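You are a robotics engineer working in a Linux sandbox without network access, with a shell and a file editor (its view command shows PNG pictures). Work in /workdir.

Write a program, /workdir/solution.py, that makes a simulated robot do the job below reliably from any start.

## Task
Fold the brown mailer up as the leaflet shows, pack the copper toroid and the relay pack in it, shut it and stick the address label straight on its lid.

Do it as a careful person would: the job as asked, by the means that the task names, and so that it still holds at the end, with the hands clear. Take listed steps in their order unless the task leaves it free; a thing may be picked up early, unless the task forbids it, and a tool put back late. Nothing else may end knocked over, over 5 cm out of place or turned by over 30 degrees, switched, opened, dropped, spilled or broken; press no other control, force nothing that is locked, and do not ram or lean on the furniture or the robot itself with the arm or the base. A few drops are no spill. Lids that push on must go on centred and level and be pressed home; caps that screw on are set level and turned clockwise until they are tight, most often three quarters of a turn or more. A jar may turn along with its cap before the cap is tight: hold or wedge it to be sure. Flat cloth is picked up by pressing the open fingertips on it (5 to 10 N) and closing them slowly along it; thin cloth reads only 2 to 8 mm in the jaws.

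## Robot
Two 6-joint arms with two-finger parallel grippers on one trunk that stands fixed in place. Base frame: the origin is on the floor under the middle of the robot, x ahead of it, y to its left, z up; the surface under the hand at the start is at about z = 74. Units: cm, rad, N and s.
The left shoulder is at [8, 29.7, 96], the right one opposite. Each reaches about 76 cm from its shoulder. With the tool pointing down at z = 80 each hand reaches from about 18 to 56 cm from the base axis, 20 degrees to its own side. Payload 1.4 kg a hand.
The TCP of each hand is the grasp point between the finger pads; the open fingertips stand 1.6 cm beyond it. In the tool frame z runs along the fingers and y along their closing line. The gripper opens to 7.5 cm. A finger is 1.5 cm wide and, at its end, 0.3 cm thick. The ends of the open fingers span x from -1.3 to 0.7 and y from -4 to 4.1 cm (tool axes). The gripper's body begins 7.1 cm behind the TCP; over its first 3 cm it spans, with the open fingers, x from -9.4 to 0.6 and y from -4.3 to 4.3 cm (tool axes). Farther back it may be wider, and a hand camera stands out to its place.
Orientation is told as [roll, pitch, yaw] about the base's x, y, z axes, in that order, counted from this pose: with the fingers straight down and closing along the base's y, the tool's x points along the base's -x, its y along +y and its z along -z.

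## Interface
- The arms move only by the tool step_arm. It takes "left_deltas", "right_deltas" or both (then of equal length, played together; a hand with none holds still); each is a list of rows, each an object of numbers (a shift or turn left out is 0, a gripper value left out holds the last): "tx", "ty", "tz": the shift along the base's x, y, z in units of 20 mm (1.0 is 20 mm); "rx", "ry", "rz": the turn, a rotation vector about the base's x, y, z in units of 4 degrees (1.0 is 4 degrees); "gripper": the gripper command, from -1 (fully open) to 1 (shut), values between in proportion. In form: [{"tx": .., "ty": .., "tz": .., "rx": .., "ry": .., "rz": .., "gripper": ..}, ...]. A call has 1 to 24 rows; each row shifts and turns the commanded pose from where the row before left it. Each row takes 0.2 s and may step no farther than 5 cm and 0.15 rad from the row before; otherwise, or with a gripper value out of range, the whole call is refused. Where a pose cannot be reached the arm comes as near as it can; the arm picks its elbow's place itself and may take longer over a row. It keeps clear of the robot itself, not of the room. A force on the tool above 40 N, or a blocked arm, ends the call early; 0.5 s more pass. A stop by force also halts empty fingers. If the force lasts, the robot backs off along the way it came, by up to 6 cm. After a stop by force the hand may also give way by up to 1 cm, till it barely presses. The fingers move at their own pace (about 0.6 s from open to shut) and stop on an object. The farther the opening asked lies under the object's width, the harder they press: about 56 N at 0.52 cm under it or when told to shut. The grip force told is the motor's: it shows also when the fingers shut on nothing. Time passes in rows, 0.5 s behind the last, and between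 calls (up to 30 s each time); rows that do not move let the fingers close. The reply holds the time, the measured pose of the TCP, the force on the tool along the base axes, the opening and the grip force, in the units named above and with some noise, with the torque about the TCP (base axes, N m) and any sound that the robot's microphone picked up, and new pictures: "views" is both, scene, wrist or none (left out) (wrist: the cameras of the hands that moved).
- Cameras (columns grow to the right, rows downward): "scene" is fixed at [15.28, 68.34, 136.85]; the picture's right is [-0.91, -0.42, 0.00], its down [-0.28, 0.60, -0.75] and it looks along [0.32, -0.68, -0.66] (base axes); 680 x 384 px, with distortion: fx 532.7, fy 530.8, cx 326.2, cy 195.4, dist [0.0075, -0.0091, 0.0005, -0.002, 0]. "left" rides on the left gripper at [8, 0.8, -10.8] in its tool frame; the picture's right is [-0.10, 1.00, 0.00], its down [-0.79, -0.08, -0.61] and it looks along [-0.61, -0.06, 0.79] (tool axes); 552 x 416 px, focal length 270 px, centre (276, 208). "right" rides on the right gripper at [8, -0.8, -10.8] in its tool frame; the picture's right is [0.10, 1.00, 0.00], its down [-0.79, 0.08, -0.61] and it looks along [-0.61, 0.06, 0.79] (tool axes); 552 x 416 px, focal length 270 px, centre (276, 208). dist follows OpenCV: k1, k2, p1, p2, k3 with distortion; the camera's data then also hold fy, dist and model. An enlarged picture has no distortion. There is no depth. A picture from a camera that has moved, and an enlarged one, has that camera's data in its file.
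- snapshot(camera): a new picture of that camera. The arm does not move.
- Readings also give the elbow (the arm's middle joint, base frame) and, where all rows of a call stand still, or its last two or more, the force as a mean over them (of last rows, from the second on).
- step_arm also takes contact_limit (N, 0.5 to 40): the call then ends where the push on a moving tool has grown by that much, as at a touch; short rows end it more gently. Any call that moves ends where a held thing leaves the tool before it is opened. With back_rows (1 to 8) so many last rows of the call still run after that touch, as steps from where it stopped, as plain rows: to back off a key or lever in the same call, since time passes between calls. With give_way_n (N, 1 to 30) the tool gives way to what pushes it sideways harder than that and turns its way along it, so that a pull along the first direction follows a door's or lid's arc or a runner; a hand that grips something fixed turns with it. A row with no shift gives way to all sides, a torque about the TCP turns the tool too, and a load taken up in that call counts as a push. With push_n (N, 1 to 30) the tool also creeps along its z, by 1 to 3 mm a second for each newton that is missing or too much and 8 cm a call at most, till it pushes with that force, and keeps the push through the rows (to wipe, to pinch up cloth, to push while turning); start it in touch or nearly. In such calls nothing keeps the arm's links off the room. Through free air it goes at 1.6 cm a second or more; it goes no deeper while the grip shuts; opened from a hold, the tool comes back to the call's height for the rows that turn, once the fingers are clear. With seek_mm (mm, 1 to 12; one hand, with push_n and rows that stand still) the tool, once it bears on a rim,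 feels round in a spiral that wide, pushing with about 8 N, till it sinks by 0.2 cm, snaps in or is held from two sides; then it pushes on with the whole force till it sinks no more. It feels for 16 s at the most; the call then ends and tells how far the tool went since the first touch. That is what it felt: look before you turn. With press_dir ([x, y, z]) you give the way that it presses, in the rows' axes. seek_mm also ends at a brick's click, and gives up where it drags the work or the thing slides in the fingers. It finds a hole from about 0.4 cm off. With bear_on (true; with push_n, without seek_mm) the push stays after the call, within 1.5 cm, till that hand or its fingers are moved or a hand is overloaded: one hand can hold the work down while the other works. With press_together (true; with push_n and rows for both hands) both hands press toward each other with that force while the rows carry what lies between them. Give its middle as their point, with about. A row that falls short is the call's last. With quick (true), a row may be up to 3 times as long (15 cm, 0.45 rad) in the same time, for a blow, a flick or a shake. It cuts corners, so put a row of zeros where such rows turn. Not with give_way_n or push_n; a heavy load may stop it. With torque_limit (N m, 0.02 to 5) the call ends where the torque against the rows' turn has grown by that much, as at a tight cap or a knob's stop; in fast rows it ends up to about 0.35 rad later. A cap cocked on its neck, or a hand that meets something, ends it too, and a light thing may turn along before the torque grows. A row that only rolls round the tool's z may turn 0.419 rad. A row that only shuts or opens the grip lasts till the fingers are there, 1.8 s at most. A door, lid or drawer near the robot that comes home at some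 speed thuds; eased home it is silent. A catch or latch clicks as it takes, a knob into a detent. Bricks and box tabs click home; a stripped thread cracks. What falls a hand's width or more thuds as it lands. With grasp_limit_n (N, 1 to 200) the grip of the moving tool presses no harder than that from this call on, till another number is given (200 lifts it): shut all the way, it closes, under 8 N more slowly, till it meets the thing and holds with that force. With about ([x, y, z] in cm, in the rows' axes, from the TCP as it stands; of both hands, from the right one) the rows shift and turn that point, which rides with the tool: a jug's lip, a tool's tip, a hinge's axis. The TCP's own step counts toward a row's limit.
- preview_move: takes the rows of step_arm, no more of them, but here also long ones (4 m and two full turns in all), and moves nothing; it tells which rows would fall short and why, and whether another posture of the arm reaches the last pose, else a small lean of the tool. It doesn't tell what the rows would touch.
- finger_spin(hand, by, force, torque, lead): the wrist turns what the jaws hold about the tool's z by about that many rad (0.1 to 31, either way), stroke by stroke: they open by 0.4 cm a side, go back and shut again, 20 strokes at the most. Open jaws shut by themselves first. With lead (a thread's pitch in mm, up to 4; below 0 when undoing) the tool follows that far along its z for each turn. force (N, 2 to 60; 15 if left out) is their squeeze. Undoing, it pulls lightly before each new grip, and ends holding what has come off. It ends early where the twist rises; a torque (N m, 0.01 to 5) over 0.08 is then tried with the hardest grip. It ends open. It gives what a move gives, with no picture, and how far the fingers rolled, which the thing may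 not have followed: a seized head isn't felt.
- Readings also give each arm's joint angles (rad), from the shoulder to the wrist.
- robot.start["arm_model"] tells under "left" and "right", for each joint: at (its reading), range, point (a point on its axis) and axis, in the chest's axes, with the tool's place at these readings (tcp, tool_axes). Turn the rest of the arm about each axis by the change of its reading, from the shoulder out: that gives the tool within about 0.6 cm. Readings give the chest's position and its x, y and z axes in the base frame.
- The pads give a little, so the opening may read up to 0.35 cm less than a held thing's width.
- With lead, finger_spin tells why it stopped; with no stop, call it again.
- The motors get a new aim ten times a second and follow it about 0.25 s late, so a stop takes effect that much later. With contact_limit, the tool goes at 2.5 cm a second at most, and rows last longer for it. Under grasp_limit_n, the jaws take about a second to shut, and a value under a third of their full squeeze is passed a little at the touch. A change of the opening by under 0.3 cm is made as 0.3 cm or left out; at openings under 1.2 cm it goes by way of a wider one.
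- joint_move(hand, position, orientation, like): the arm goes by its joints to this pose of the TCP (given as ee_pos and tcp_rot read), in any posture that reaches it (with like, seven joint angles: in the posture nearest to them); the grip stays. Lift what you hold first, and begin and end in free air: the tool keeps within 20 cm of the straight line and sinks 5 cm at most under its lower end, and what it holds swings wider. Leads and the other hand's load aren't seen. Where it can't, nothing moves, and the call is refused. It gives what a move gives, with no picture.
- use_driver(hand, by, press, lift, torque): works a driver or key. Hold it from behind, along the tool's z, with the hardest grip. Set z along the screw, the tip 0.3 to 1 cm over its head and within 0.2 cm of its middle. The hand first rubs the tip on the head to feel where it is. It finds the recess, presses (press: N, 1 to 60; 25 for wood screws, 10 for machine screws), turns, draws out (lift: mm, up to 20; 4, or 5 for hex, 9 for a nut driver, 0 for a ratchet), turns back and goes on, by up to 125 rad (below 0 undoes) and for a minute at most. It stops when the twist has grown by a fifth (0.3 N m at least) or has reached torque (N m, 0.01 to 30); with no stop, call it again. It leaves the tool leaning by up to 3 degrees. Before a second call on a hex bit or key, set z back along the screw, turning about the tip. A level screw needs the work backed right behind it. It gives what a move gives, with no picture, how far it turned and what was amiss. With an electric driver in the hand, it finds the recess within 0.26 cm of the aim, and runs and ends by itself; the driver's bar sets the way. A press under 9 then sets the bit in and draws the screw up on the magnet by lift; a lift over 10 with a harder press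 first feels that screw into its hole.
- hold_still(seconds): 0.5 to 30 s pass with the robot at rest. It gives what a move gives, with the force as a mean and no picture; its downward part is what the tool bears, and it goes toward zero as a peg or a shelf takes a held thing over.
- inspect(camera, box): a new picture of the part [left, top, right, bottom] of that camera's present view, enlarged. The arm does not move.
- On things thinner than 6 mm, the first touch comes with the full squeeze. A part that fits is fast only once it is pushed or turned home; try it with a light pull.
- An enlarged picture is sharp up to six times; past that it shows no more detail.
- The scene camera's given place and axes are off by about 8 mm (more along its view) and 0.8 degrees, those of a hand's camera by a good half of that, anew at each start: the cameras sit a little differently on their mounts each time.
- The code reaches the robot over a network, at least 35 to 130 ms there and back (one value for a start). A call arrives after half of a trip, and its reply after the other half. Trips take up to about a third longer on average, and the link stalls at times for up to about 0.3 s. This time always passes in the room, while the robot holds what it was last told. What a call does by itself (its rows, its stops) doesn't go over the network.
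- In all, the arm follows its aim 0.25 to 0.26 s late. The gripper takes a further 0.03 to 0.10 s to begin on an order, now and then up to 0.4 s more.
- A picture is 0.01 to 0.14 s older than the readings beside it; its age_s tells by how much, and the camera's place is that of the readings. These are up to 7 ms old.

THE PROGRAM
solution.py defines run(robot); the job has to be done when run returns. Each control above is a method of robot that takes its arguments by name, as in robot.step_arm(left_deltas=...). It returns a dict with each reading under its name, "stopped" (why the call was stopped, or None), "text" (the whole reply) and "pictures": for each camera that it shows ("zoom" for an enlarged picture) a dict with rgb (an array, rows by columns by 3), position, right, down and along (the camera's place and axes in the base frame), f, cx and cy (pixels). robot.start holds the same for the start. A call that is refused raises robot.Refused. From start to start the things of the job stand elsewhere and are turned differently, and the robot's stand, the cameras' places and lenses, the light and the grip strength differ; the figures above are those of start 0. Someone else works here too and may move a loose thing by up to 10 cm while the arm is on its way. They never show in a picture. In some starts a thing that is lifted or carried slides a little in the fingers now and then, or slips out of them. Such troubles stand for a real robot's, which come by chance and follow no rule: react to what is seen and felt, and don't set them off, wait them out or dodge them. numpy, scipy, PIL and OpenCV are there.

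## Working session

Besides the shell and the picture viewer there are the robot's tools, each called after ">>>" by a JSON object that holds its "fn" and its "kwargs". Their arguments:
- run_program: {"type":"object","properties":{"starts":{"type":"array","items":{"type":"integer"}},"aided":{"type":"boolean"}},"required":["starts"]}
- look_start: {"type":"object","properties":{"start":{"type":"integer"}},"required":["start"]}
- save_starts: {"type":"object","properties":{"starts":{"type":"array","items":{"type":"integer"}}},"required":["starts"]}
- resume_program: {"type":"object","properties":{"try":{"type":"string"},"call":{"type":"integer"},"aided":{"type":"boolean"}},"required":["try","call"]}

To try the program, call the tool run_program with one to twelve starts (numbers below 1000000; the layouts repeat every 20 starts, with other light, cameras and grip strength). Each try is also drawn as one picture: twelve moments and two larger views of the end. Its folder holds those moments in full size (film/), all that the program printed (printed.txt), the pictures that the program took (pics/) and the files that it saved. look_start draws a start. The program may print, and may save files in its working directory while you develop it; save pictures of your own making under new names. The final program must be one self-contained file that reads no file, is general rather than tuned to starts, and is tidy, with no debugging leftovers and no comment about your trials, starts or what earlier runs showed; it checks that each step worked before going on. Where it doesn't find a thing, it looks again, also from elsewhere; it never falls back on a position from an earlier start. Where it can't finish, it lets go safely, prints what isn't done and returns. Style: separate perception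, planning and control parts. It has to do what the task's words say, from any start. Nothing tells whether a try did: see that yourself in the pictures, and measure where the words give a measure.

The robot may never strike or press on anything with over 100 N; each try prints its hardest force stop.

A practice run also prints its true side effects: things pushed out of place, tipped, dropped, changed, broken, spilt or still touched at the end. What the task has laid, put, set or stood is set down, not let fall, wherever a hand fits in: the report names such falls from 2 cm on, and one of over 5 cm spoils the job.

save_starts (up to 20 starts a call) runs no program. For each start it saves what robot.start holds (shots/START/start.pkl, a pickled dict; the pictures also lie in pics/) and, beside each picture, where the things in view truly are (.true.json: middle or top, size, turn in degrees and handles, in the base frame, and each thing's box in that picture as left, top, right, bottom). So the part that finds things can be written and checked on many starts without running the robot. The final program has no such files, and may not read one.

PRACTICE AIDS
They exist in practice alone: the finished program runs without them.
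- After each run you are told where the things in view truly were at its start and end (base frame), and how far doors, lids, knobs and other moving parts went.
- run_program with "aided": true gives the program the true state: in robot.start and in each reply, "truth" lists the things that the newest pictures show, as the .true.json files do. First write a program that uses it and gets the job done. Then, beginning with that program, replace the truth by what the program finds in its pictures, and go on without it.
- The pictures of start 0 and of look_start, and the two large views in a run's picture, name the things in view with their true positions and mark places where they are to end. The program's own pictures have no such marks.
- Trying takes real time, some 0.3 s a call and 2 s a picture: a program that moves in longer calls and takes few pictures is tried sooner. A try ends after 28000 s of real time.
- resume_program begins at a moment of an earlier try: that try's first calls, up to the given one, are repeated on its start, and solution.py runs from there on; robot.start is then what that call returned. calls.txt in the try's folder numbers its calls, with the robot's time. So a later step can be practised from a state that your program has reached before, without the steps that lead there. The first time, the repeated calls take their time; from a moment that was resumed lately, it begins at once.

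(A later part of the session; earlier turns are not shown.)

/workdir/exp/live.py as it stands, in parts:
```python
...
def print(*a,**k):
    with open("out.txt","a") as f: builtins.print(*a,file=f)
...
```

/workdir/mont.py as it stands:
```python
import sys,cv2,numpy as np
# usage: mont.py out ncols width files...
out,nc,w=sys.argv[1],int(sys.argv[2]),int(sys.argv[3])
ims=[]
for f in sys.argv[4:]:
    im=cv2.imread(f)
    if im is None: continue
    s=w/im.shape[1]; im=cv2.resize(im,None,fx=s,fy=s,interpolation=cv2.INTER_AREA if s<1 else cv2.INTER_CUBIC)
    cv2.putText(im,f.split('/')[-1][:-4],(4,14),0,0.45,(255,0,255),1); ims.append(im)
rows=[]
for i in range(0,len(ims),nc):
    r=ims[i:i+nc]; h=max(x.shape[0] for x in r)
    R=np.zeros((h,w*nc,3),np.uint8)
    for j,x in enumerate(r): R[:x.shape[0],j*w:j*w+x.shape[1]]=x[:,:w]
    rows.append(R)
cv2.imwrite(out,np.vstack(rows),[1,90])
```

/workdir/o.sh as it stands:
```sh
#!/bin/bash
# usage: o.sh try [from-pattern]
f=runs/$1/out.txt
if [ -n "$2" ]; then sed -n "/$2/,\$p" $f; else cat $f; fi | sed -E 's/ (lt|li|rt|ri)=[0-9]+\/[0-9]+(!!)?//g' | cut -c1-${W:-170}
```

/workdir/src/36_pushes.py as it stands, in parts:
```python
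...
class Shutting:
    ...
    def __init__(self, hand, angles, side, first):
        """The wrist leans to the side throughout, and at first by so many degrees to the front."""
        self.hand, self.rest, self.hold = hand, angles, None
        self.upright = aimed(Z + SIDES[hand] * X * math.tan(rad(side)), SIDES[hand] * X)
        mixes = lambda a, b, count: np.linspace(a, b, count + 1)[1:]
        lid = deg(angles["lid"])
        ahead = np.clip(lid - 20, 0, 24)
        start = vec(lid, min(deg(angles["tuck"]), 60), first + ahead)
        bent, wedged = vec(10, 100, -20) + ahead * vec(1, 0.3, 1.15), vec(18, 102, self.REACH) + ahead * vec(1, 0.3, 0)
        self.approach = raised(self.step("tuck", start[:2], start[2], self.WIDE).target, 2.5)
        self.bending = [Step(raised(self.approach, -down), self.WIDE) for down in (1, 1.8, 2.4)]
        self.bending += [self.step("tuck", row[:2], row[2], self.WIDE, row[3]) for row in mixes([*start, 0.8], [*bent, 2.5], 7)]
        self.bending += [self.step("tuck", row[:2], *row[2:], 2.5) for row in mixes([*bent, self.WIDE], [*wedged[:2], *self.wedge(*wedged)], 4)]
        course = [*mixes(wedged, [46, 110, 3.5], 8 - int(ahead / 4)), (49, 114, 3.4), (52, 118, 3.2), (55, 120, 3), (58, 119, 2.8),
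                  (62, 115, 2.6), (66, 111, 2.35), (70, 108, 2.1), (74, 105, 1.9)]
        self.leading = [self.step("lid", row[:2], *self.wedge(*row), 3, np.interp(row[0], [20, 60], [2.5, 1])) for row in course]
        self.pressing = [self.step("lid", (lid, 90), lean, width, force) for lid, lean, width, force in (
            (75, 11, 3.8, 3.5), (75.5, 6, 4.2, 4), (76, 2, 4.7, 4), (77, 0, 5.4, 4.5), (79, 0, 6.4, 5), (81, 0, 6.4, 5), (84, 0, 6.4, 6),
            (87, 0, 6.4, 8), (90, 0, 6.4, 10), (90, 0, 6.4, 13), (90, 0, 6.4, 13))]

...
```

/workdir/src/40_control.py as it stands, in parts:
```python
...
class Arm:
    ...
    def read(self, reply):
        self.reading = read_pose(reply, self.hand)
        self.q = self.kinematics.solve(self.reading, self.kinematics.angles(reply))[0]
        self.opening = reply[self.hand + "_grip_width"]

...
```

```bash
cd /workdir && ./o.sh 140_start199 "TASK label" | cut -c1-200 | head -70; cat src/55_things.py | sed -n 85,183p
```

```text
TASK label call 686 t 1457 real 1889 cpu 158
  label right [ 33.16 -39.98  81.6  -52.24] [34.3, -40.2, 81.6] -53.0 0
  move [ 37.2   0.1 -93.9] -> [ 37.5 -12.  -67. ]
  look[693] box [ 37.2   0.1 -93.8] err [-1.6  0.2  0.2] lid=91/94
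     slid[695] l tip [ 6.3 -2.3  5.6] w 0.00 f [-5.0, 10.6, 6.6] lags [ 0.2 -0.6  1.2  0.2] right [-7.8  1.4  7. ] 
     slid[696] l tip [ 6.3 -2.1  5.6] w 0.00 f [-3.2, 4.9, 6.6] lags [ 0.1 -0.6  0.9  0.2] right [-5.7 -1.   4.3] 
     slid[697] l tip [ 8.  -0.9  5.7] w 0.00 f [-1.0, 1.6, 1.2] lags [-1.   1.2 -2.2 -0. ] right [-2.9 -0.2  0.9] 
  obs[703] box [ 37.3 -11.5 -69.9] err [-1.5  0.2  0.1] front=89/87 lid=91/93 tuck=88/82!! lg=89/89 rg=88/90
  label right [ 32.81 -40.24  81.86 -52.  ] [34.3, -40.2, 81.6] -53.0 0
     pinched[712] r tip [ 25.5 -15.5   8.4] w 0.01 f [2.2, -0.1, -3.3]  lg=89 lid=91
     twisted[714] r tip [ 25.4 -15.7   8.5] w 0.07 f [-6.3, 8.0, 3.9]  
     tested[715] r tip [ 25.5 -15.6   8.5] w 0.01 f [6.2, -5.7, -8.1]  
     twisted[716] r tip [ 25.5 -15.3   8.3] w 0.04 f [4.5, -7.0, -0.8]  
     tested[717] r tip [ 25.4 -15.6   8.5] w 0.01 f [-0.7, 9.1, -5.9]  
     twisted[718] r tip [ 25.5 -15.4   8.3] w 0.12 f [4.4, -7.1, -2.1]  
     tested[719] r tip [ 25.4 -15.6   8.6] w 0.01 f [-0.6, 9.8, -7.1]  
     twisted[720] r tip [ 25.5 -15.4   8.3] w 0.20 f [6.5, -6.8, -1.4]  
     tested[721] r tip [ 25.4 -15.6   8.7] w 0.01 f [-0.2, 9.4, -6.0]  
label: the label did not come off its backing
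     trouble: lg=89 lid=91 front=89 tuck=88 ['stick_label', 'peel']
  obs[729] box [ 37.3 -11.5 -70. ] err [-1.5  0.2  0. ] front=89/88 lid=91/92 tuck=88/82!! lg=89/89 rg=88/90
TASK label call 729 t 1561 real 2003 cpu 184
  label right [ 33.07 -40.16  81.6  -52.24] [34.2, -40.3, 81.5] -53.0 0
  label right [ 32.87 -40.26  81.88 -52.  ] [34.2, -40.3, 81.5] -53.0 0
     pinched[740] r tip [ 25.8 -15.4   8.7] w 0.01 f [0.7, 0.9, -1.0]  rg=88 front=89 tuck=88 lid=91 back=91
     twisted[742] r tip [ 25.6 -15.4   8.5] w 0.03 f [-3.8, 6.1, 1.3]  
     tested[743] r tip [ 26.  -15.4   8.7] w 0.01 f [4.9, -4.8, -6.0]  
     twisted[744] r tip [ 26.  -15.1   8.3] w 0.01 f [4.5, -5.5, -2.3]  
     tested[745] r tip [ 25.8 -15.4   8.9] w 0.01 f [-3.5, 6.2, -3.5]  
     twisted[746] r tip [ 25.8 -15.4   8.4] w 0.07 f [-1.4, 4.4, 4.1]  
     tested[747] r tip [ 26.  -15.3   8.7] w 0.01 f [5.2, -4.9, -6.5]  
     twisted[748] r tip [ 26.2 -15.    8.3] w 0.04 f [5.7, -2.2, -3.3]  
     tested[749] r tip [ 26.  -15.4   9.1] w 0.00 f [-3.5, 5.9, -4.6]  
     twisted[750] r tip [ 26.  -15.3   8.6] w 0.07 f [1.7, -3.1, 2.9]  
     tested[751] r tip [ 26.  -15.4   9.1] w 0.00 f [-2.7, 6.3, -4.3]  
label: the label did not come off its backing
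     trouble: rg=88 front=89 tuck=88 lid=91 back=91 ['stick_label', 'peel']
  obs[759] box [ 37.3 -11.5 -70. ] err [-1.5  0.2  0. ] front=89/88 lid=91/92 tuck=88/82!! lg=89/89 rg=88/90
TASK label call 759 t 1630 real 2060 cpu 188
  label right [ 33.04 -40.32  81.6  -51.76] [34.2, -40.4, 81.5] -52.0 0
  label right [ 32.78 -40.42  81.86 -51.52] [34.2, -40.4, 81.5] -52.0 0
     pinched[770] r tip [ 25.7 -15.4   8.3] w 0.01 f [3.0, 0.3, -4.2]  rg=88 front=89 tuck=88 lid=91 back=91
     twisted[772] r tip [ 25.7 -15.4   8.2] w 0.04 f [6.0, -7.0, -3.5]  
     tested[773] r tip [ 26.  -15.6   8.4] w 0.01 f [-0.3, 8.0, -8.0]  
     twisted[774] r tip [ 26.1 -15.4   8.3] w 0.06 f [6.7, -7.3, -2.9]  
     tested[775] r tip [ 26.  -15.7   8.5] w 0.01 f [-0.1, 9.6, -6.7]  
label: the label did not come off its backing
     trouble: rg=88 front=89 tuck=88 lid=91 ['stick_label', 'peel']
  obs[783] box [ 37.3 -11.5 -70. ] err [-1.5  0.2  0. ] front=89/88 lid=91/92 lg=89/89 rg=88/90
TASK label call 783 t 1677 real 2098 cpu 191
  label right [ 33.13 -40.78  81.6  -49.37] [34.3, -40.9, 81.6] -50.0 0
  label right [ 32.99 -40.78  81.83 -49.14] [34.3, -40.9, 81.6] -50.0 0
     pinched[792] r tip [ 26.3 -15.3   8.4] w 0.01 f [-0.1, 1.4, -3.8]  rg=88 front=89 tuck=88 lid=91 back=91
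     twisted[794] r tip [ 26.2 -15.4   8.3] w 0.03 f [-4.8, 8.2, 0.9]  
     tested[795] r tip [ 26.5 -15.4   8.6] w 0.01 f [4.9, -4.1, -7.0]  
     twisted[796] r tip [ 26.6 -15.1   8.2] w 0.01 f [5.8, -5.1, -3.0]  
     tested[797] r tip [ 26.4 -15.5   8.9] w 0.01 f [-2.0, 4.4, -3.1]  
     twisted[798] r tip [ 26.6 -15.2   8.2] w 0.04 f [5.8, -4.9, -0.5]  
     tested[799] r tip [ 26.4 -15.6   9. ] w 0.01 f [-4.0, 6.6, -3.7]  
   [800] stopped in row 9 (right hand): the held thing left the tool; the commanded pose is now the measured one
  look[804] box [ 37.3 -11.5 -70.1] err [-1.5  0.2 -0.1] tuck=88/82!!
  label left None [32.5, -42.0, 81.5] -50.0 0
label: the fingers did not get the label
     trouble: lid=91 tuck=88 front=89 back=91 rg=88 lg=89 ['stick_label']
  obs[814] box [ 37.3 -11.5 -70. ] err [-1.5  0.2  0. ] front=89/88 lid=91/92 tuck=88/82!! lg=89/89 rg=88/90
TASK label call 814 t 1739 real 2154 cpu 197
  label right [ 31.29 -41.91  81.6  -49.85] [32.5, -42.0, 81.5] -50.0 0
  label right [ 31.17 -42.03  81.83 -49.61] [32.5, -42.0, 81.5] -50.0 0
     pinched[821] r tip [ 27.  -17.4   8.5] w 0.01 f [0.1, -1.4, -0.4]  rg=88 front=89 tuck=88 lid=91 back=91
     twisted[823] r tip [ 27.1 -17.2   8.2] w 0.01 f [4.2, -3.8, 0.2]  
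        plan.target = self.belief.box @ inv(box) @ plan.target

    def carry(self, plan, tools):
        self.rig.play({plan.hand: [Step(tool) for tool in tools]})
        if not self.holds(plan):
            raise Trouble(f"the {plan.item.name} slipped from the fingers")

    def put_down(self, plan):
        """Ends a transfer early: lowers what the hand still holds until it rests, and lets go."""
        tool = self.arms[plan.hand].goal
        if self.holds(plan):
            lowest = raised(tool, plan.taking[2, 3] - tool[2, 3])
            with contextlib.suppress(Trouble):
                self.rig.play({plan.hand: self.rig.line(tool, lowest, 1)}, contact_limit=12)
        self.let_item_go(plan, self.arms[plan.hand].goal)

    def let_item_go(self, plan, tool):
        self.rig.grip(plan.hand, min(plan.width + plan.PLAY, OPEN))
        self.rig.withdraw({plan.hand: [Step(tool @ pose(-Z * back)) for back in np.r_[0.4, np.arange(1, plan.height + 2, 1.5)]]})

    def peel(self, plan):
        """Takes the label off its feeder."""
        hand = plan.hand
        self.rig.travel({hand: plan.opening}, **{hand: self.watcher.label @ plan.viewing})
        self.rig.settle(hand, within=0.2, tries=2)
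        self.belief.hand_moved(hand)
        label = self.watcher.sight_label(hand, self.watcher.label, "range")
        if label is None or gap(label, self.watcher.label)[0] > 4:
            raise Trouble("the label is not where it was")
        self.rig.go(speed=1.2, **{hand: label @ plan.approach})
        self.rig.settle(hand, within=0.15, tries=3)
        try:
            self.rig.go(speed=0.6, **{hand: label @ plan.astride})
            self.rig.settle(hand, within=0.22, tries=2)
            self.bench.play(label, **{hand: [Step(plan.closing(plan.pitch / 2), max(1.5, plan.opening / 2))] * 3 + [Step(plan.grip, 0)] * 5})
            self.bench.note("pinched", hand, label=label)
            pinched_at = self.bench.tip(hand, label)[2]
            if not any(self.height_after_twist(plan, label, twist) > pinched_at + 0.6 for twist in plan.twists):
                raise Trouble("the label did not come off its backing")
        except Trouble:
            self.bench.play(label, **{hand: [Step(plan.astride @ pose(-back * Z), plan.opening) for back in (0, 0, 0, 0.5, 1, 2, 3.5, 5)]})
            raise
        self.bench.play(label, **{hand: [Step(tool) for tool in plan.lifting]})

    def height_after_twist(self, plan, label, twist):
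        """Twists the pinched label and tries to lift it; returns the height that the fingertips get to."""
        hand, lifted = plan.hand, raised(plan.grip, plan.TEST_LIFT)
        self.bench.play(label, **{hand: [Step(plan.twisted(twist * share)) for share in (0, 0.25, 0.5, 0.7, 0.85, 1, 1)]})
        self.bench.note("twisted", hand, label=label)
        self.bench.play(label, **{hand: [Step(blend(plan.twisted(twist), lifted, share)) for share in (0.25, 0.5, 0.75, 1)]})
        self.bench.note("tested", hand, label=label)
        return self.bench.tip(hand, label)[2]

    def hover(self, plan):
        """Holds the label over the lid and turns it straight; returns whether the other hand's camera shows it there."""
        hand, holder = plan.hand, OTHER[plan.hand]
        self.rig.travel({hand: 0}, **{hand: self.belief.box @ LABEL_PLACE @ raised(plan.hovering, 4), holder: self.watcher.over_lid(holder)})
        self.watcher.look(holder)
        for _ in range(3):
            self.rig.go(speed=1, **{hand: self.belief.box @ LABEL_PLACE @ plan.hovering})
            self.rig.settle(hand, within=0.2, tries=2)
            held = self.arms[hand].tool @ inv(plan.flat)
            seen = self.watcher.sight_label(holder, held, "pitch", least=0.35)
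            if seen is None:
                return False
            turn = yaw_of(inv(held) @ seen)
            self.bench.note("hovering", hand, turn=deg(turn))
            plan.held_as(turn_about(apply(plan.flat, FINGERTIP), -turn * Z) @ plan.flat)
            if abs(turn) < rad(1.5):
                break
        return True

    def lay(self, plan):
        """Lays the label that a hand holds on the lid, and draws that hand out while the other presses it on."""
        hand, holder, frame = plan.hand, OTHER[plan.hand], self.belief.box @ LABEL_PLACE
        self.rig.go(speed=0.5, **{hand: frame @ raised(plan.hovering, -0.4)})
        self.rig.settle(hand)
        self.bench.play(frame, **{hand: [Step(raised(plan.lowering[0], z)) for z in (0.7, 0.35)] + [Step(tool) for tool in plan.lowering]})
        self.bench.note("laid", hand)
        for _ in range(3):
            with contextlib.suppress(Trouble):
                plan.fits(self.room, self.belief.box, self.belief.angles, 0)
                self.rig.travel({holder: 0}, **{holder: self.belief.box @ plan.hold.approach})
                self.rig.settle(holder, within=0.2, tries=2)
                self.bench.take_down(holder, plan.hold)
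                break
        self.bench.play(frame, **{hand: [Step(plan.lowering[-1], 0.5)] + [Step(plan.leaving[0], 1.0)] * 3 + [Step(tool, 1.0) for tool in plan.leaving]})
        self.bench.note("left", hand)
        self.bench.release(holder)
        self.belief.nudged(0.4, 2)

    def smooth(self, label):
        """Presses the label on at its corners and sides."""
        box = self.belief.box
        for hand, side in SIDES.items():
            spots = [apply(inv(box) @ label, vec(side * u, v, 0))[:2] for u, v in ((0.9, -1.9), (3.2, -1.9), (3.2, 1.8), (0.9, 0.6))]
            for index, (_, hold) in enumerate(filter(None, [lid_press(self.room, box, spot, 9, [hand]) for spot in spots])):
                self.rig.travel({hand: 0}, **{hand: box @ hold.approach, **({} if index else {OTHER[hand]: rest_pose(OTHER[hand])})})
                self.bench.play(box, **{hand: hold.taking() + hold.leaving()})
```

```bash
cd /workdir && sed -i 's/first + ahead)/first + ahead \/ 2)/' src/36_pushes.py && sed -n '/^LABEL_PLACE/,$p' src/38_things.py; ls runs/140_start199/*pinched* runs/140_start199/s70*label*
```

```text
LABEL_PLACE = pose((1.2, 0.15, HEIGHT + CARD))  # on the shut lid
FLAP = 1.73  # the width of the label's free strip


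def flap_bent(angle):
    return turn_about((FLAP - LABEL_HALF[1]) * Y, -angle * X)


class Peel:
    """Pinches the label in the middle of its free edge and twists it off its backing. Poses are in the label's frame."""

    hand, TEST_LIFT = "right", 1.3

    def __init__(self, camera, slant, pitch):
        self.pitch, self.twists = rad(pitch), []
        bite = np.interp(pitch, [35, 65], [0.95, 1.3])
        self.flat = placed(rot(Z * rad(slant)) @ aimed(-Y, camera * X), (bite - LABEL_HALF[1]) * Y, FINGERTIP)
        self.grip, self.opening = self.closing(0), 2 * FLAP * math.sin(self.pitch) + 1.2
        self.astride = self.closing(self.pitch * 0.9)
        self.approach = self.astride @ pose(-3.2 * Z)
        self.viewing = raised(self.astride @ pose(-6.3 * Z), 1.2)
        self.lifting = [pose((0, -back, up)) @ self.grip for back, up in ((0.2, 2.5), (0.6, 4), (1, 5.5), (1.5, 7))]

    def closing(self, angle):
        """The pose in which the lower finger has the strip's edge, while the strip has still to rise by an angle."""
        return flap_bent(self.pitch) @ pose(FLAP * (1 - math.cos(angle)) * Y) @ self.flat

    def twisted(self, degrees):
        return turn_about(apply(self.grip, FINGERTIP), Y * rad(degrees)) @ self.grip

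    def can_take(self, room, label):
        """Whether the hand has room at the feeder; chooses the twists that it has room for."""
        allows = lambda tools, width: room.allows(self.hand, [Step(label @ tool, width) for tool in tools], None)
        if not allows([self.viewing, self.approach, self.astride], self.opening) or not allows([self.grip, self.lifting[-1]], 0):
            return False
        self.twists = [twist for twist in (17, -17, 23, -23, 28, -28) if allows([self.twisted(twist)], 0)]
        return any(abs(twist) > 20 for twist in self.twists)


def peels():
    """The ways to take the label, the preferred ones first."""
    kinds = sorted(itertools.product((25, 35, 45, 55, 65), (0, 22, -22)), key=lambda kind: kind[0] + 0.6 * abs(kind[1]))
    return (Peel(camera, slant, pitch) for pitch, slant in kinds for camera in (1, -1))


class Laying:
    """Sets the far edge of the held label on the lid and lowers the rest; the other hand presses it on while the
    fingers let go. Poses are in the frame of the label's place."""

    def __init__(self, peel, pitch):
        self.hand, self.pitch, self.hold = peel.hand, pitch, None
        self.held_as(peel.flat)

    def held_as(self, flat):
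        """Plans for this pose of the tool on the flat label."""
        self.flat = flat
        self.lowering = [turn_about(LABEL_HALF[1] * Y, -slope * X) @ flap_bent(self.pitch - slope) @ flat for slope in np.linspace(self.pitch, 0, 7)]
        self.hovering, last = raised(self.lowering[0], 1.4), self.lowering[-1]
        self.leaving = [pose((0, -back, 0.35 + 0.3 * back)) @ last for back in np.arange(0, 3.4, 0.3)] + [pose((0, -3.8, 3.5)) @ last]

    def fits(self, room, box, angles, play=rad(6)):
        """Whether both hands have room at the lid, also if the label has turned in the fingers; chooses the pose of the
        one that presses the label on."""
        stroke = [Step(LABEL_PLACE @ level(0, 0, turn, 0) @ tool, 1.0)
                  for tool in (raised(self.hovering, 4), self.lowering[-1], self.leaving[-1]) for turn in (-play, play)]
        if not room.allows(self.hand, [step.within(box) for step in stroke], None):
            return False
        holder = OTHER[self.hand]
        spot = apply(LABEL_PLACE, vec(2.3 * SIDES[holder], 1.2, 0))[:2]
        hold = choose_hold(room, holder, box, lid_presses(holder, box, spot, 13), stroke, [angles])
        self.hold = hold or self.hold
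        return hold is not None


def layings(peel):
    return (Laying(peel, max(rad(22), peel.pitch - rad(22)) + rad(more)) for more in (0, 7, 14))
runs/140_start199/s706_label_right.jpg
runs/140_start199/s713_pinched.jpg
runs/140_start199/s741_pinched.jpg
runs/140_start199/s771_pinched.jpg
runs/140_start199/s793_pinched.jpg
runs/140_start199/s822_pinched.jpg
```

```bash
cd /workdir && for s in 180 181 184 185 186 188 190 191 196 198 199; do echo "== $s"; grep -E "^  label right|^ *(pinched|twisted|tested|hovering)" runs/140_start$s/out.txt | cut -c1-110 | awk '/pinched/{n++} n<2' | tail -12 | sed 's/\[[0-9]*\]//' | awk '/label/{l=$0; next} {if(l){print l; l=""}; print}'; done | cut -c1-100 | head -80
```

```text
== 180
  label right [ 38.86 -22.76  81.63 -53.85] [40.0, -22.6, 81.6] -54.0 0
     pinched r tip [28.7 -6.5  8. ] w 0.03 f [3.9, -0.1, -0.8]  lg=89 rg=88 lid=91
     twisted r tip [28.8 -6.5  7.9] w 0.26 f [-8.5, 3.3, 6.5]  
     tested r tip [28.8 -6.4  8.1] w 0.03 f [7.6, -0.7, -6.0]  
     twisted r tip [28.9 -6.2  7.8] w 0.03 f [2.8, -1.1, -5.0]  
     tested r tip [28.7 -6.1  9.3] w 0.03 f [-2.6, 2.4, 2.6]  
     hovering r tip [ 1.1 -0.8  9.1] w 0.03 f [1.5, 0.2, 3.9] turn 3.8 
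     hovering r tip [ 1.1 -0.9  9.2] w 0.03 f [3.3, 2.5, -4.7] turn 0.5 
== 181
  label right [ 36.47 -48.07  81.56 -88.06] [36.9, -48.6, 81.6] -89.0 0
     pinched r tip [41.1 -7.2  8.1] w 0.04 f [0.4, -0.8, 0.6]  lg=89 lid=91 front=89 tuck=88 back=91
     twisted r tip [41.8 -6.9  8.1] w 0.04 f [0.3, 7.5, 3.6]  
     tested r tip [42.  -7.   9.2] w 0.04 f [-1.6, -7.6, -3.8]  
     hovering r tip [ 1.2 -0.5  9.9] w 0.04 f [1.4, -1.5, 3.4] turn -4.3 
     hovering r tip [ 1.1 -0.6  9.7] w 0.04 f [1.1, -0.8, 2.4] turn 0.2 
== 184
  label right [ 46.15 -27.99  81.6  -69.91] [45.9, -28.6, 81.5] -72.0 0
     pinched r tip [26.1  9.6  8.1] w 0.01 f [4.9, 0.3, -7.7]  rg=88 back=91 lid=91
     twisted r tip [26.1  9.7  8.1] w 0.18 f [-2.6, 2.4, -7.6]  
     tested r tip [25.9  9.1  8.2] w 0.01 f [11.2, -1.5, -11.9]  
     twisted r tip [26.  9.  8.] w 0.26 f [-4.2, -2.0, 8.7]  
     tested r tip [25.9  9.1  8.1] w 0.01 f [6.2, 4.3, -10.2]  
     twisted r tip [25.9  9.5  8.1] w 0.01 f [-4.4, 2.9, 3.4]  
     tested r tip [26.6  9.7  9.5] w 0.01 f [1.0, -1.4, 4.9]  
     hovering r tip [ 1.3 -1.1  9.1] w 0.01 f [0.4, -0.8, 3.6] turn -13.1 
     hovering r tip [ 0.9 -1.3  9.2] w 0.01 f [1.1, 5.0, -4.1] turn 0.0 
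== 185
  label right [ 46.79 -34.08  81.47 -98.57] [47.5, -33.1, 81.6] -98.0 0
     pinched r tip [34.4 10.4  7.8] w 0.00 f [3.2, 0.8, 0.3]  lg=90
     twisted r tip [34.3 10.5  8.1] w 0.00 f [2.9, 0.6, -4.0]  
     tested r tip [34.6 10.4  9.2] w 0.00 f [-1.8, -2.4, -6.4]  
     hovering r tip [ 1.1 -0.8  9.7] w 0.00 f [0.1, 1.4, 2.4] turn -3.3 
     hovering r tip [ 1.1 -0.8  9.6] w 0.00 f [0.6, 7.2, -2.7] turn -0.0 
== 186
  label right [ 57.67 -41.47  81.57 -88.3 ] [59.3, -41.1, 81.6] -88.0 0
     pinched r tip [41.4 16.3  8. ] w 0.01 f [3.1, -0.6, -0.2]  lg=89 lid=91 front=89 tuck=88 back=9
     twisted r tip [41.4 16.3  8. ] w 0.24 f [-2.5, 3.2, -1.2]  
     tested r tip [41.5 16.3  8.1] w 0.01 f [10.7, -3.8, -3.7]  
     twisted r tip [41.5 16.2  8. ] w 0.23 f [-1.4, -1.7, 5.3]  
     tested r tip [41.4 16.3  8.2] w 0.01 f [3.4, 1.7, -2.5]  
     twisted r tip [41.5 16.5  8.1] w 0.01 f [-0.8, 1.1, -0.3]  
     tested r tip [41.9 16.4  9.2] w 0.01 f [2.8, -1.6, 0.4]  
     hovering r tip [ 1.1 -1.   9.2] w 0.01 f [0.0, 0.9, 3.1] turn -7.2 
     hovering r tip [ 1.1 -1.2  9. ] w 0.01 f [1.9, 5.7, -4.0] turn -0.0 
== 188
  label right [ 46.07 -31.83  81.64 -80.48] [44.9, -31.8, 81.5] -81.0 0
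     pinched r tip [25.3 12.1  8.1] w 0.00 f [5.5, 1.4, -0.2]  rg=88 back=91 lid=91 tuck=88 front=89
     twisted r tip [25.2 12.2  8. ] w 0.20 f [-1.2, 3.2, -1.1]  
     tested r tip [25.6 12.3  9.7] w 0.00 f [4.4, -2.0, -2.4]  
     hovering r tip [ 1.2 -0.8  9.6] w 0.00 f [1.6, -0.8, 2.9] turn -8.8 
     hovering r tip [ 1.2 -0.8  9.6] w 0.00 f [0.5, 4.5, -3.7] turn 0.2 
== 190
  label right [ 41.66 -46.73  81.54 -89.01] [42.7, -47.8, 81.6] -89.0 0
     pinched r tip [45.4 -9.9  7.9] w 0.04 f [2.6, -5.2, 0.3]  lg=89 lid=91 front=89 tuck=88 back=91
     twisted r tip [45.5 -9.9  7.7] w 0.25 f [-7.2, 7.6, 6.1]  
     tested r tip [45.6 -9.9  8. ] w 0.04 f [5.7, -6.4, -4.7]  
     twisted r tip [45.7 -9.8  7.6] w 0.04 f [2.5, -5.6, 0.1]  
     tested r tip [45.5 -9.7  9.1] w 0.04 f [-2.1, 6.9, 3.6]  
     hovering r tip [ 1.1 -0.9  9.4] w 0.04 f [-1.5, -2.9, 3.1] turn 2.4 
     hovering r tip [ 1.2 -0.9  9.3] w 0.04 f [-0.7, -1.9, -5.6] turn 0.0 
== 191
  label right [ 42.02 -40.47  81.92 -58.39] [43.9, -39.9, 81.6] -58.0 0
     pinched r tip [23.3 -0.5  8.2] w 0.02 f [-1.1, 2.8, -2.3]  rg=88 lg=89
     twisted r tip [23.4 -0.8  8.2] w 0.05 f [-8.7, 8.1, 2.9]  
     tested r tip [23.5 -0.6  8.3] w 0.02 f [9.5, -7.5, -2.4]  
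     twisted r tip [23.5 -0.4  8.5] w 0.02 f [5.2, -5.7, -2.1]  
     tested r tip [23.1 -0.3 10. ] w 0.02 f [-3.4, 6.0, 1.1]  
     hovering r tip [ 1.2 -0.1 10. ] w 0.02 f [1.2, 0.1, 3.7] turn -8.4 
     hovering r tip [ 0.9 -0.3  9.8] w 0.02 f [0.7, 2.2, 5.1] turn 15.0 
     hovering r tip [ 1.4 -0.2  9.7] w 0.02 f [3.2, -0.3, -2.2] turn -14.3 
== 196
  label right [ 27.41 -44.86  81.65 -67.76] [26.5, -45.5, 81.6] -69.0 0
     pinched r tip [ 23.7 -12.9   8. ] w 0.00 f [1.8, 2.3, -0.4]  rg=88 lg=90 lid=91
     twisted r tip [ 23.6 -13.    8.1] w 0.07 f [-1.6, 8.4, 2.5]  
     tested r tip [ 23.3 -13.5   8. ] w 0.00 f [5.0, -6.6, -8.0]  
     twisted r tip [ 24.2 -13.    8. ] w 0.00 f [-0.2, -4.3, -1.2]  
     tested r tip [ 23.8 -12.8   9.4] w 0.00 f [0.2, 6.0, -0.2]  
     hovering r tip [ 1.3  0.1 10.2] w 0.00 f [-0.7, -0.9, 4.5] turn 6.9 
     hovering r tip [ 1.3 -0.1 10. ] w 0.00 f [0.1, -2.5, -5.2] turn 0.5 
```

```bash
cd /workdir && ls runs/140_start199/ | grep -v "^k\|^cp" | tail -42 | tr '\n' ' '; ls runs/140_start199/film | head -30 | tr '\n' ' '; ls runs/140_start199/pics | tail -12 | tr '\n' ' '; sed -n '/^7[0-2][0-9] /p' runs/140_start199/log.txt | sed -n 4,16p | sed 's/.*| //' ; python3 mont.py v/a.jpg 3 560 runs/140_start199/s706_label_right.jpg runs/140_start199/s713_pinched.jpg runs/140_start199/s793_pinched.jpg runs/140_start191/s*_label_left.jpg
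```

```text
s693_look_right.jpg s703_obs_left.jpg s703_obs_right.jpg s703_obs_scene.jpg s706_label_right.jpg s713_pinched.jpg s723_trouble.jpg s729_obs_left.jpg s729_obs_right.jpg s729_obs_scene.jpg s731_label_right.jpg s734_label_right.jpg s741_pinched.jpg s753_trouble.jpg s759_obs_left.jpg s759_obs_right.jpg s759_obs_scene.jpg s761_label_right.jpg s765_label_right.jpg s771_pinched.jpg s777_trouble.jpg s783_obs_left.jpg s783_obs_right.jpg s783_obs_scene.jpg s785_label_right.jpg s788_label_right.jpg s793_pinched.jpg s804_look_left.jpg s807_label_left.jpg s808_trouble.jpg s814_obs_left.jpg s814_obs_right.jpg s814_obs_scene.jpg s816_label_right.jpg s818_label_right.jpg s822_pinched.jpg s830_trouble.jpg s836_obs_left.jpg s836_obs_right.jpg s836_obs_scene.jpg s837_trouble.jpg solution.py 00_0s.png 01_46s.png 02_102s.png 03_156s.png 04_240s.png 05_389s.png 06_610s.png 07_799s.png 08_986s.png 09_1169s.png 10_1486s.png 11_1797s.png 886_zoom.json 886_zoom.png 894_zoom.json 894_zoom.png 898_zoom.json 898_zoom.png 899_left.json 899_left.png 900_right.json 900_right.png 901_zoom.json 901_zoom.png [30.55, -43.42, 85.2] w4.00 f[-0.8, -1.2, 2.6]
[30.68, -43.33, 85.22] w4.00 f[-4.3, 3.8, 0.8]
[32.0, -42.08, 82.36] w4.00 f[-1.2, 1.4, 2.7]
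[32.25, -42.3, 82.43] w4.00 f[-3.9, 4.5, 1.8]
[32.31, -42.32, 82.49] w4.00 f[-1.1, -1.0, -2.0]
[31.58, -42.4, 83.34] w0.01 f[2.2, -0.1, -3.3]
[31.44, -42.48, 82.99] w0.07 f[-6.3, 8.0, 3.9]
[31.61, -42.36, 83.42] w0.01 f[6.2, -5.7, -8.1]
[31.68, -42.06, 83.56] w0.04 f[4.5, -7.0, -0.8]
[31.5, -42.29, 83.39] w0.01 f[-0.7, 9.1, -5.9]
[31.6, -42.02, 83.64] w0.12 f[4.4, -7.1, -2.1]
[31.52, -42.32, 83.45] w0.01 f[-0.6, 9.8, -7.1]
[31.54, -41.95, 83.76] w0.20 f[6.5, -6.8, -1.4]
```

View /workdir/v/a.jpg

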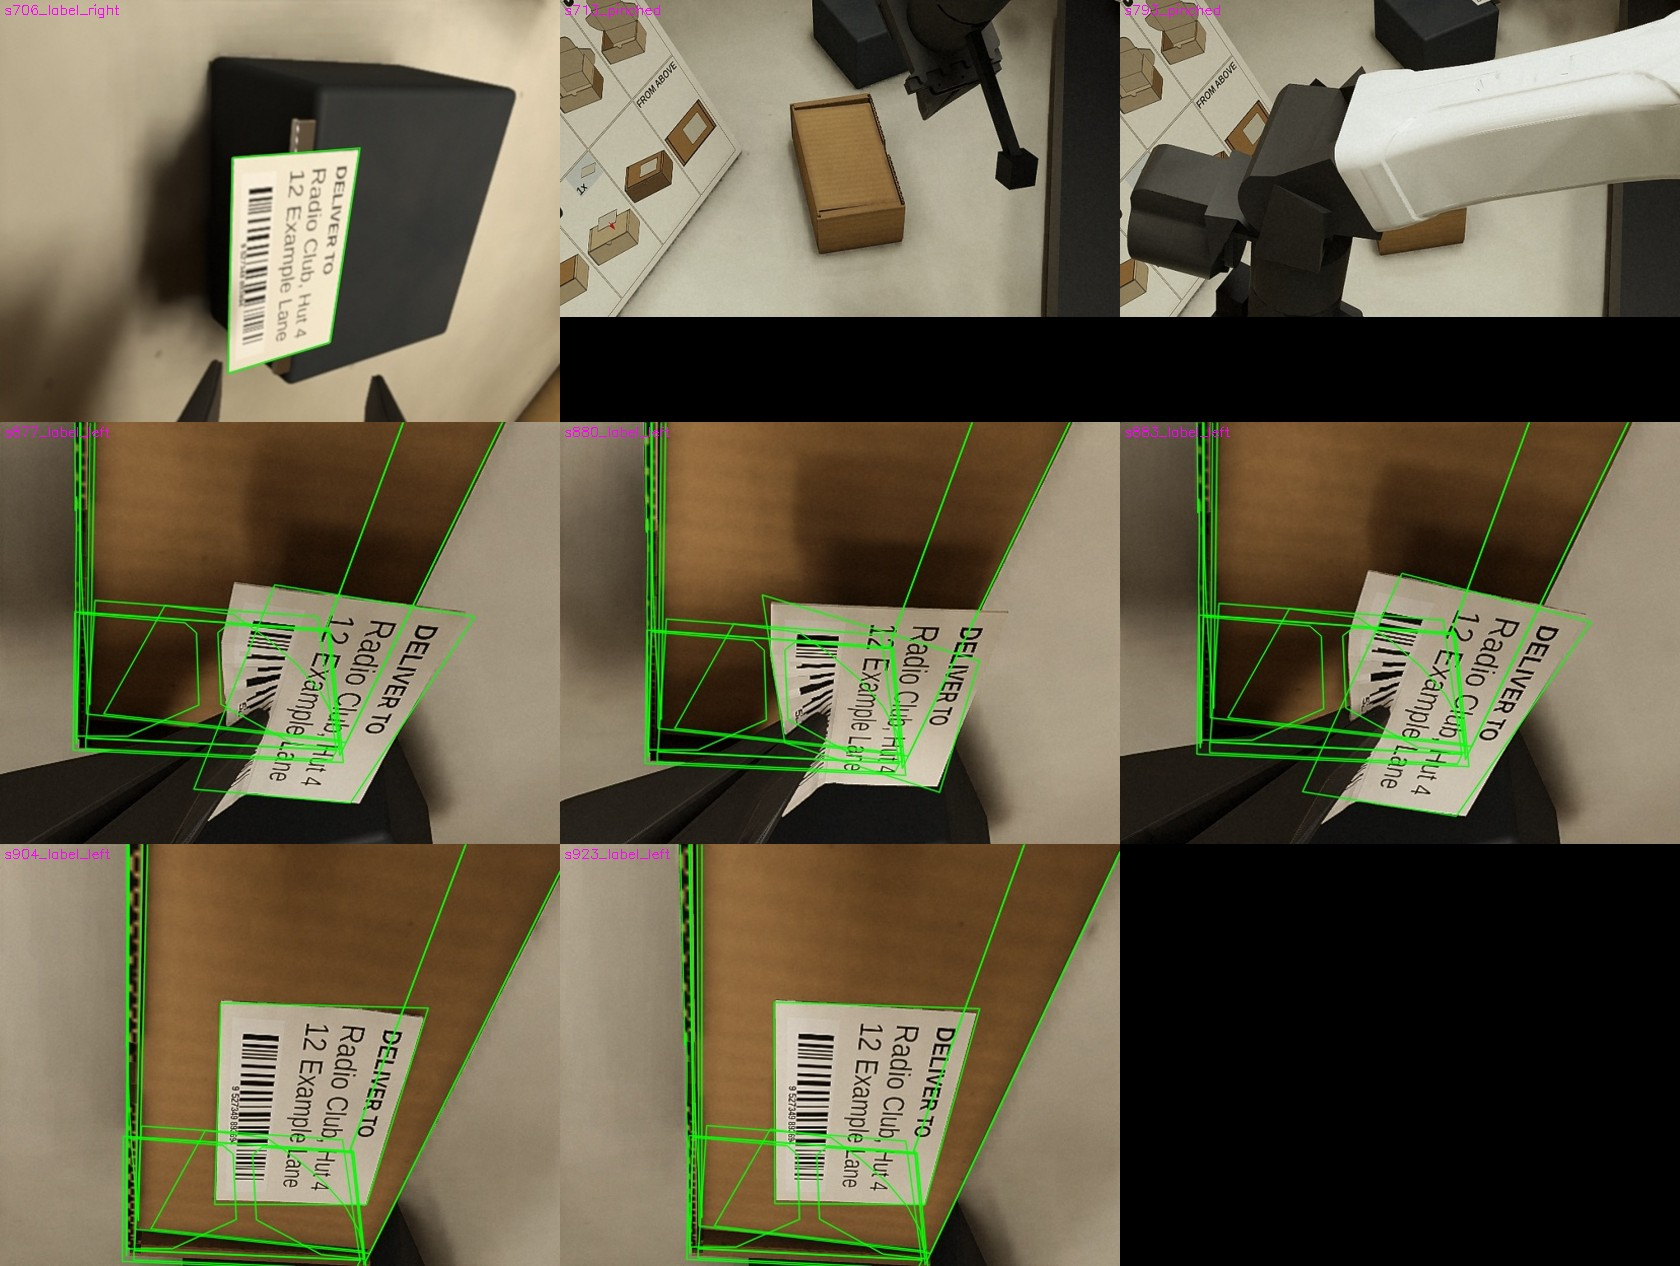

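```bash
cd /workdir && cat > an103.py <<'EOF'
import glob,re,math
for d in sorted(glob.glob('runs/13[5-9]_*')+glob.glob('runs/140_*')):
    try: L=open(d+'/out.txt').read().split('\n'); log={int(l.split()[0]):l for l in open(d+'/log.txt')}
    except: continue
    for i,l in enumerate(L):
        m=re.search(r'pinched\[(\d+)\] r tip \[([^\]]*)\]',l)
        if not m: continue
        n=int(m[1]); k=max(j for j in log if j<n-1); w=float(re.findall(r'w([\d.]+)',log[k])[1])
        seq=[]
        for x in L[i+1:]:
            t=re.search(r'(twisted|tested)\[\d+\] r tip \[([^\]]*)\] w ([\d.]+)',x)
            if not t: end=x.strip()[:40]; break
            seq.append('w'+t[3] if t[1]=='twisted' else '%+.1f'%(float(t[2].split()[2])-float(m[2].split()[2])))
        print(d[5:],'pitch %2.0f'%math.degrees(math.asin(min(1,max(0,(w-1.2)/3.46)))),'z',m[2].split()[2],' '.join(seq),'|',end)
EOF
python3 an103.py; sed -n '/def sight_label/,/def label_on_lid/p' src/45_watching.py; sed -n '/^def label_edge/,$p;/^def fit_label/,/^def [a-eg-z]/p' src/21_survey.py | head -120; grep -n "^def \|^class " src/21_survey.py src/22_tracking.py
```

```text
135_start125 pitch 24 z 7.8  | loosened[537] r tip [34.4 12.4  8.3] w 0
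135_start126 pitch 24 z 8.  | loosened[673] r tip [33.4 10.1  7.7] w 0
135_start133 pitch 24 z 7.4  | loosened[666] r tip [39.1  6.1  7.2] w 0
135_start133 pitch 24 z 8.6  | loosened[700] r tip [37.5  6.5  8.5] w 0
139_start162 pitch 54 z 8.3 w0.14 +0.0 w0.04 +1.0 | look[654] box [ 37.7 -14.5 -86.8] err [0
139_start163 pitch 26 z 8. w0.00 +1.3 | look[636] box [ 38.5   0.4 -97.8] err [0
139_start169 pitch 44 z 7. w0.00 +1.8 w0.00 +1.9 w0.00 +1.7 w0.00 +1.8 w0.00 +1.8 w0.00 +1.7 | label: the label did not come off its ba
139_start169 pitch 44 z 7.1 w0.00 +1.8 w0.00 +1.6 w0.00 +1.7 w0.00 +1.7 w0.00 +1.6 w0.00 +1.7 | label: the label did not come off its ba
139_start169 pitch 44 z 7.2 w0.00 +1.5 w0.00 +1.5 w0.00 +1.5 w0.00 +1.6 w0.00 +1.5 w0.00 +1.6 | label: the label did not come off its ba
139_start169 pitch 44 z 7.3 w0.00 +1.4 w0.00 +1.5 w0.00 +1.5 w0.00 +1.5 w0.00 +1.4 w0.00 +1.6 | label: the label did not come off its ba
139_start169 pitch 44 z 7.3 w0.00 +1.7 w0.00 +1.6 w0.00 +1.5 w0.00 +1.5 w0.00 +1.5 w0.00 +1.5 | label: the label did not come off its ba
139_start172 pitch 54 z 8. w0.00 +1.4 | look[599] box [ 37.1   0.5 -94.1] err [-
140_start180 pitch 26 z 8. w0.26 +0.1 w0.03 +1.3 | look[806] box [ 38.2   5.8 -78.7] err [-
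140_start181 pitch 35 z 8.1 w0.04 +1.1 | look[734] box [ 37.8  -5.9 -84.2] err [-
140_start184 pitch 35 z 8.1 w0.18 +0.1 w0.26 +0.0 w0.01 +1.4 | look[704] box [ 37.6  -1.6 -95.3] err [-
140_start185 pitch 26 z 7.8 w0.00 +1.4 | look[605] box [ 36.1   0.9 -92.1] err [ 
140_start186 pitch 26 z 8. w0.24 +0.1 w0.23 +0.2 w0.01 +1.2 | look[663] box [ 40.4   0.4 -91.1] err [-
140_start188 pitch 35 z 8.1 w0.20 +1.6 | look[642] box [ 35.3  -5.6 -96.5] err [1
140_start190 pitch 26 z 7.9 w0.25 +0.1 w0.04 +1.2 | look[709] box [ 40.5  -0.2 -78.4] err [-
140_start191 pitch 54 z 8.2 w0.05 +0.1 w0.02 +1.8 | look[873] box [ 41.9 -17.7 -90.7] err [-
140_start196 pitch 54 z 8. w0.07 +0.0 w0.00 +1.4 | look[604] box [ 37.5 -20.5 -85.9] err [0
140_start198 pitch 26 z 7.8 w0.23 +0.2 w0.00 +1.2 | look[721] box [ 40.2   1.5 -98.1] err [-
140_start199 pitch 54 z 8.4 w0.07 +0.1 w0.04 +0.1 w0.12 +0.2 w0.20 +0.3 | label: the label did not come off its ba
140_start199 pitch 66 z 8.7 w0.03 +0.0 w0.01 +0.2 w0.07 +0.0 w0.04 +0.4 w0.07 +0.4 | label: the label did not come off its ba
140_start199 pitch 54 z 8.3 w0.04 +0.1 w0.06 +0.2 | label: the label did not come off its ba
140_start199 pitch 65 z 8.4 w0.03 +0.2 w0.01 +0.5 w0.04 +0.6 | [800] stopped in row 9 (right hand): the
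140_start199 pitch 63 z 8.5 w0.01 +0.4 w0.04 +0.5 w0.07 +0.5 | label: the label did not come off its ba
    def sight_label(self, hand, frame, freedom=None, least=0.6):
        """The label's pose as a hand's camera shows it near a frame, or None if less than a share of its outline is seen."""
        picture = self.close_up(hand, apply(frame, 2 * LABEL_HALF * np.array([X, -X, Y, -Y])))
        found, share = (None, 0) if picture is None else fit_label(picture, frame, freedom)
        return found if share > least else None

    def find_label_again(self):
        """Measures the label on its feeder from nearby; if it is not there, looks all over the table."""
        for shift in (None, 0, 4):
            label = self.label if shift is None else find_label(self.tour(shift), self.table.edge)
            if label is not None:
                self.note_label(label)
                self.visit("right", self.vantage("right", label, (-90, -65, -115, -40, -140, 0, 180), (55, 65, 45), (25, 29)))
                label = self.sight_label("right", label)
                if label is not None:
                    return self.note_label(label)
        raise Trouble("the label was not found")
def fit_label(picture, frame, freedom=None):
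    """Shifts and turns the label's pose within its plane until its edges lie on steps from white to a darker ground; returns
    the pose and the share of its outline that does. It is also free in its "range" from the camera, or in its "pitch"."""
    sight = frame[:3, 3] - picture.pose[:3, 3]
    image = np.log(white_paper(picture, np.linalg.norm(sight)))
    image[own_gripper(picture)] = np.nan
    sides = [(sign * out * LABEL_HALF + share * along * LABEL_HALF, sign * out) for out, along in ((X, Y), (Y, X))
             for sign in (-1, 1) for share in np.linspace(-0.9, 0.9, int(5 * LABEL_HALF @ along))]
    points, outward = map(np.array, zip(*sides))

    def moved(state):
        flat = frame @ level(*state[:3], 0)
        return flat @ turn_about(np.zeros(3), 2.5 * state[3] * X) if freedom == "pitch" else pose(sight * state[3]) @ flat

    def steps(state, apart):
        inner, outer = sample(image, picture.project(apply(moved(state), [points - apart * outward, points + apart * outward])), np.nan)
        return np.clip(np.nan_to_num(inner - outer), -0.5, 0.5)

    def score(state, apart):
        return sum(steps(state, apart * share).mean() for share in (0.35, 0.7, 1))

    def climbed(state):
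        for apart in (1.6, 0.8, 0.4, 0.2, 0.1, 0.05):
            ranges = (0, -1, 1) if freedom and apart < 0.5 else (0,)
            moves = [np.array(move) * [1, 1, 0.25, 0.2] * apart / 3 for move in itertools.product(*[(0, -1, 1)] * 3, ranges)]
            for _ in range(8):
                move = max(moves, key=lambda move: score(state + move, apart))
                state = state + move
                if not move.any():
                    break
        return state

    starts = (0, 0.15, 0.3) if freedom == "pitch" else (0,)
    state = max((climbed(vec(0, 0, 0, start)) for start in starts), key=lambda state: score(state, 0.2))
    return moved(state), np.mean(steps(state, 0.25) > 0.2)


def leaflet_cells(pictures):
src/21_survey.py:7:def from_above(picture, image, height=0.0):
src/21_survey.py:13:def best_match(evidence, inside, around, yaws=range(0, 360, 4)):
src/21_survey.py:31:def beside(points, near, far):
src/21_survey.py:39:def find_blank(pictures):
src/21_survey.py:46:class Item:
src/21_survey.py:98:def patch(x_range, y_range):
src/21_survey.py:102:def feeder_block(label):
src/21_survey.py:106:def white_paper(picture, distance):
src/21_survey.py:111:def find_label(pictures, edge):
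src/21_survey.py:125:def own_gripper(picture):
src/21_survey.py:139:def fit_label(picture, frame, freedom=None):
src/21_survey.py:176:def leaflet_cells(pictures):
src/21_survey.py:190:class Table:
src/22_tracking.py:4:class Outline:
src/22_tracking.py:22:class Model:
src/22_tracking.py:58:class Edges:
src/22_tracking.py:125:def fit_mailer(belief, pictures, reaches=(20, 12, 8, 5, 3, 3)):
src/22_tracking.py:153:def fit_blank(belief, pictures):
src/22_tracking.py:167:def search_hinge(belief, pictures, name, table):
src/22_tracking.py:187:def reassess(belief, pictures, hinges, table):
src/22_tracking.py:198:def relocate(belief, pictures, span=13.0):
src/22_tracking.py:217:def out_of_place(belief, pictures, table):
```

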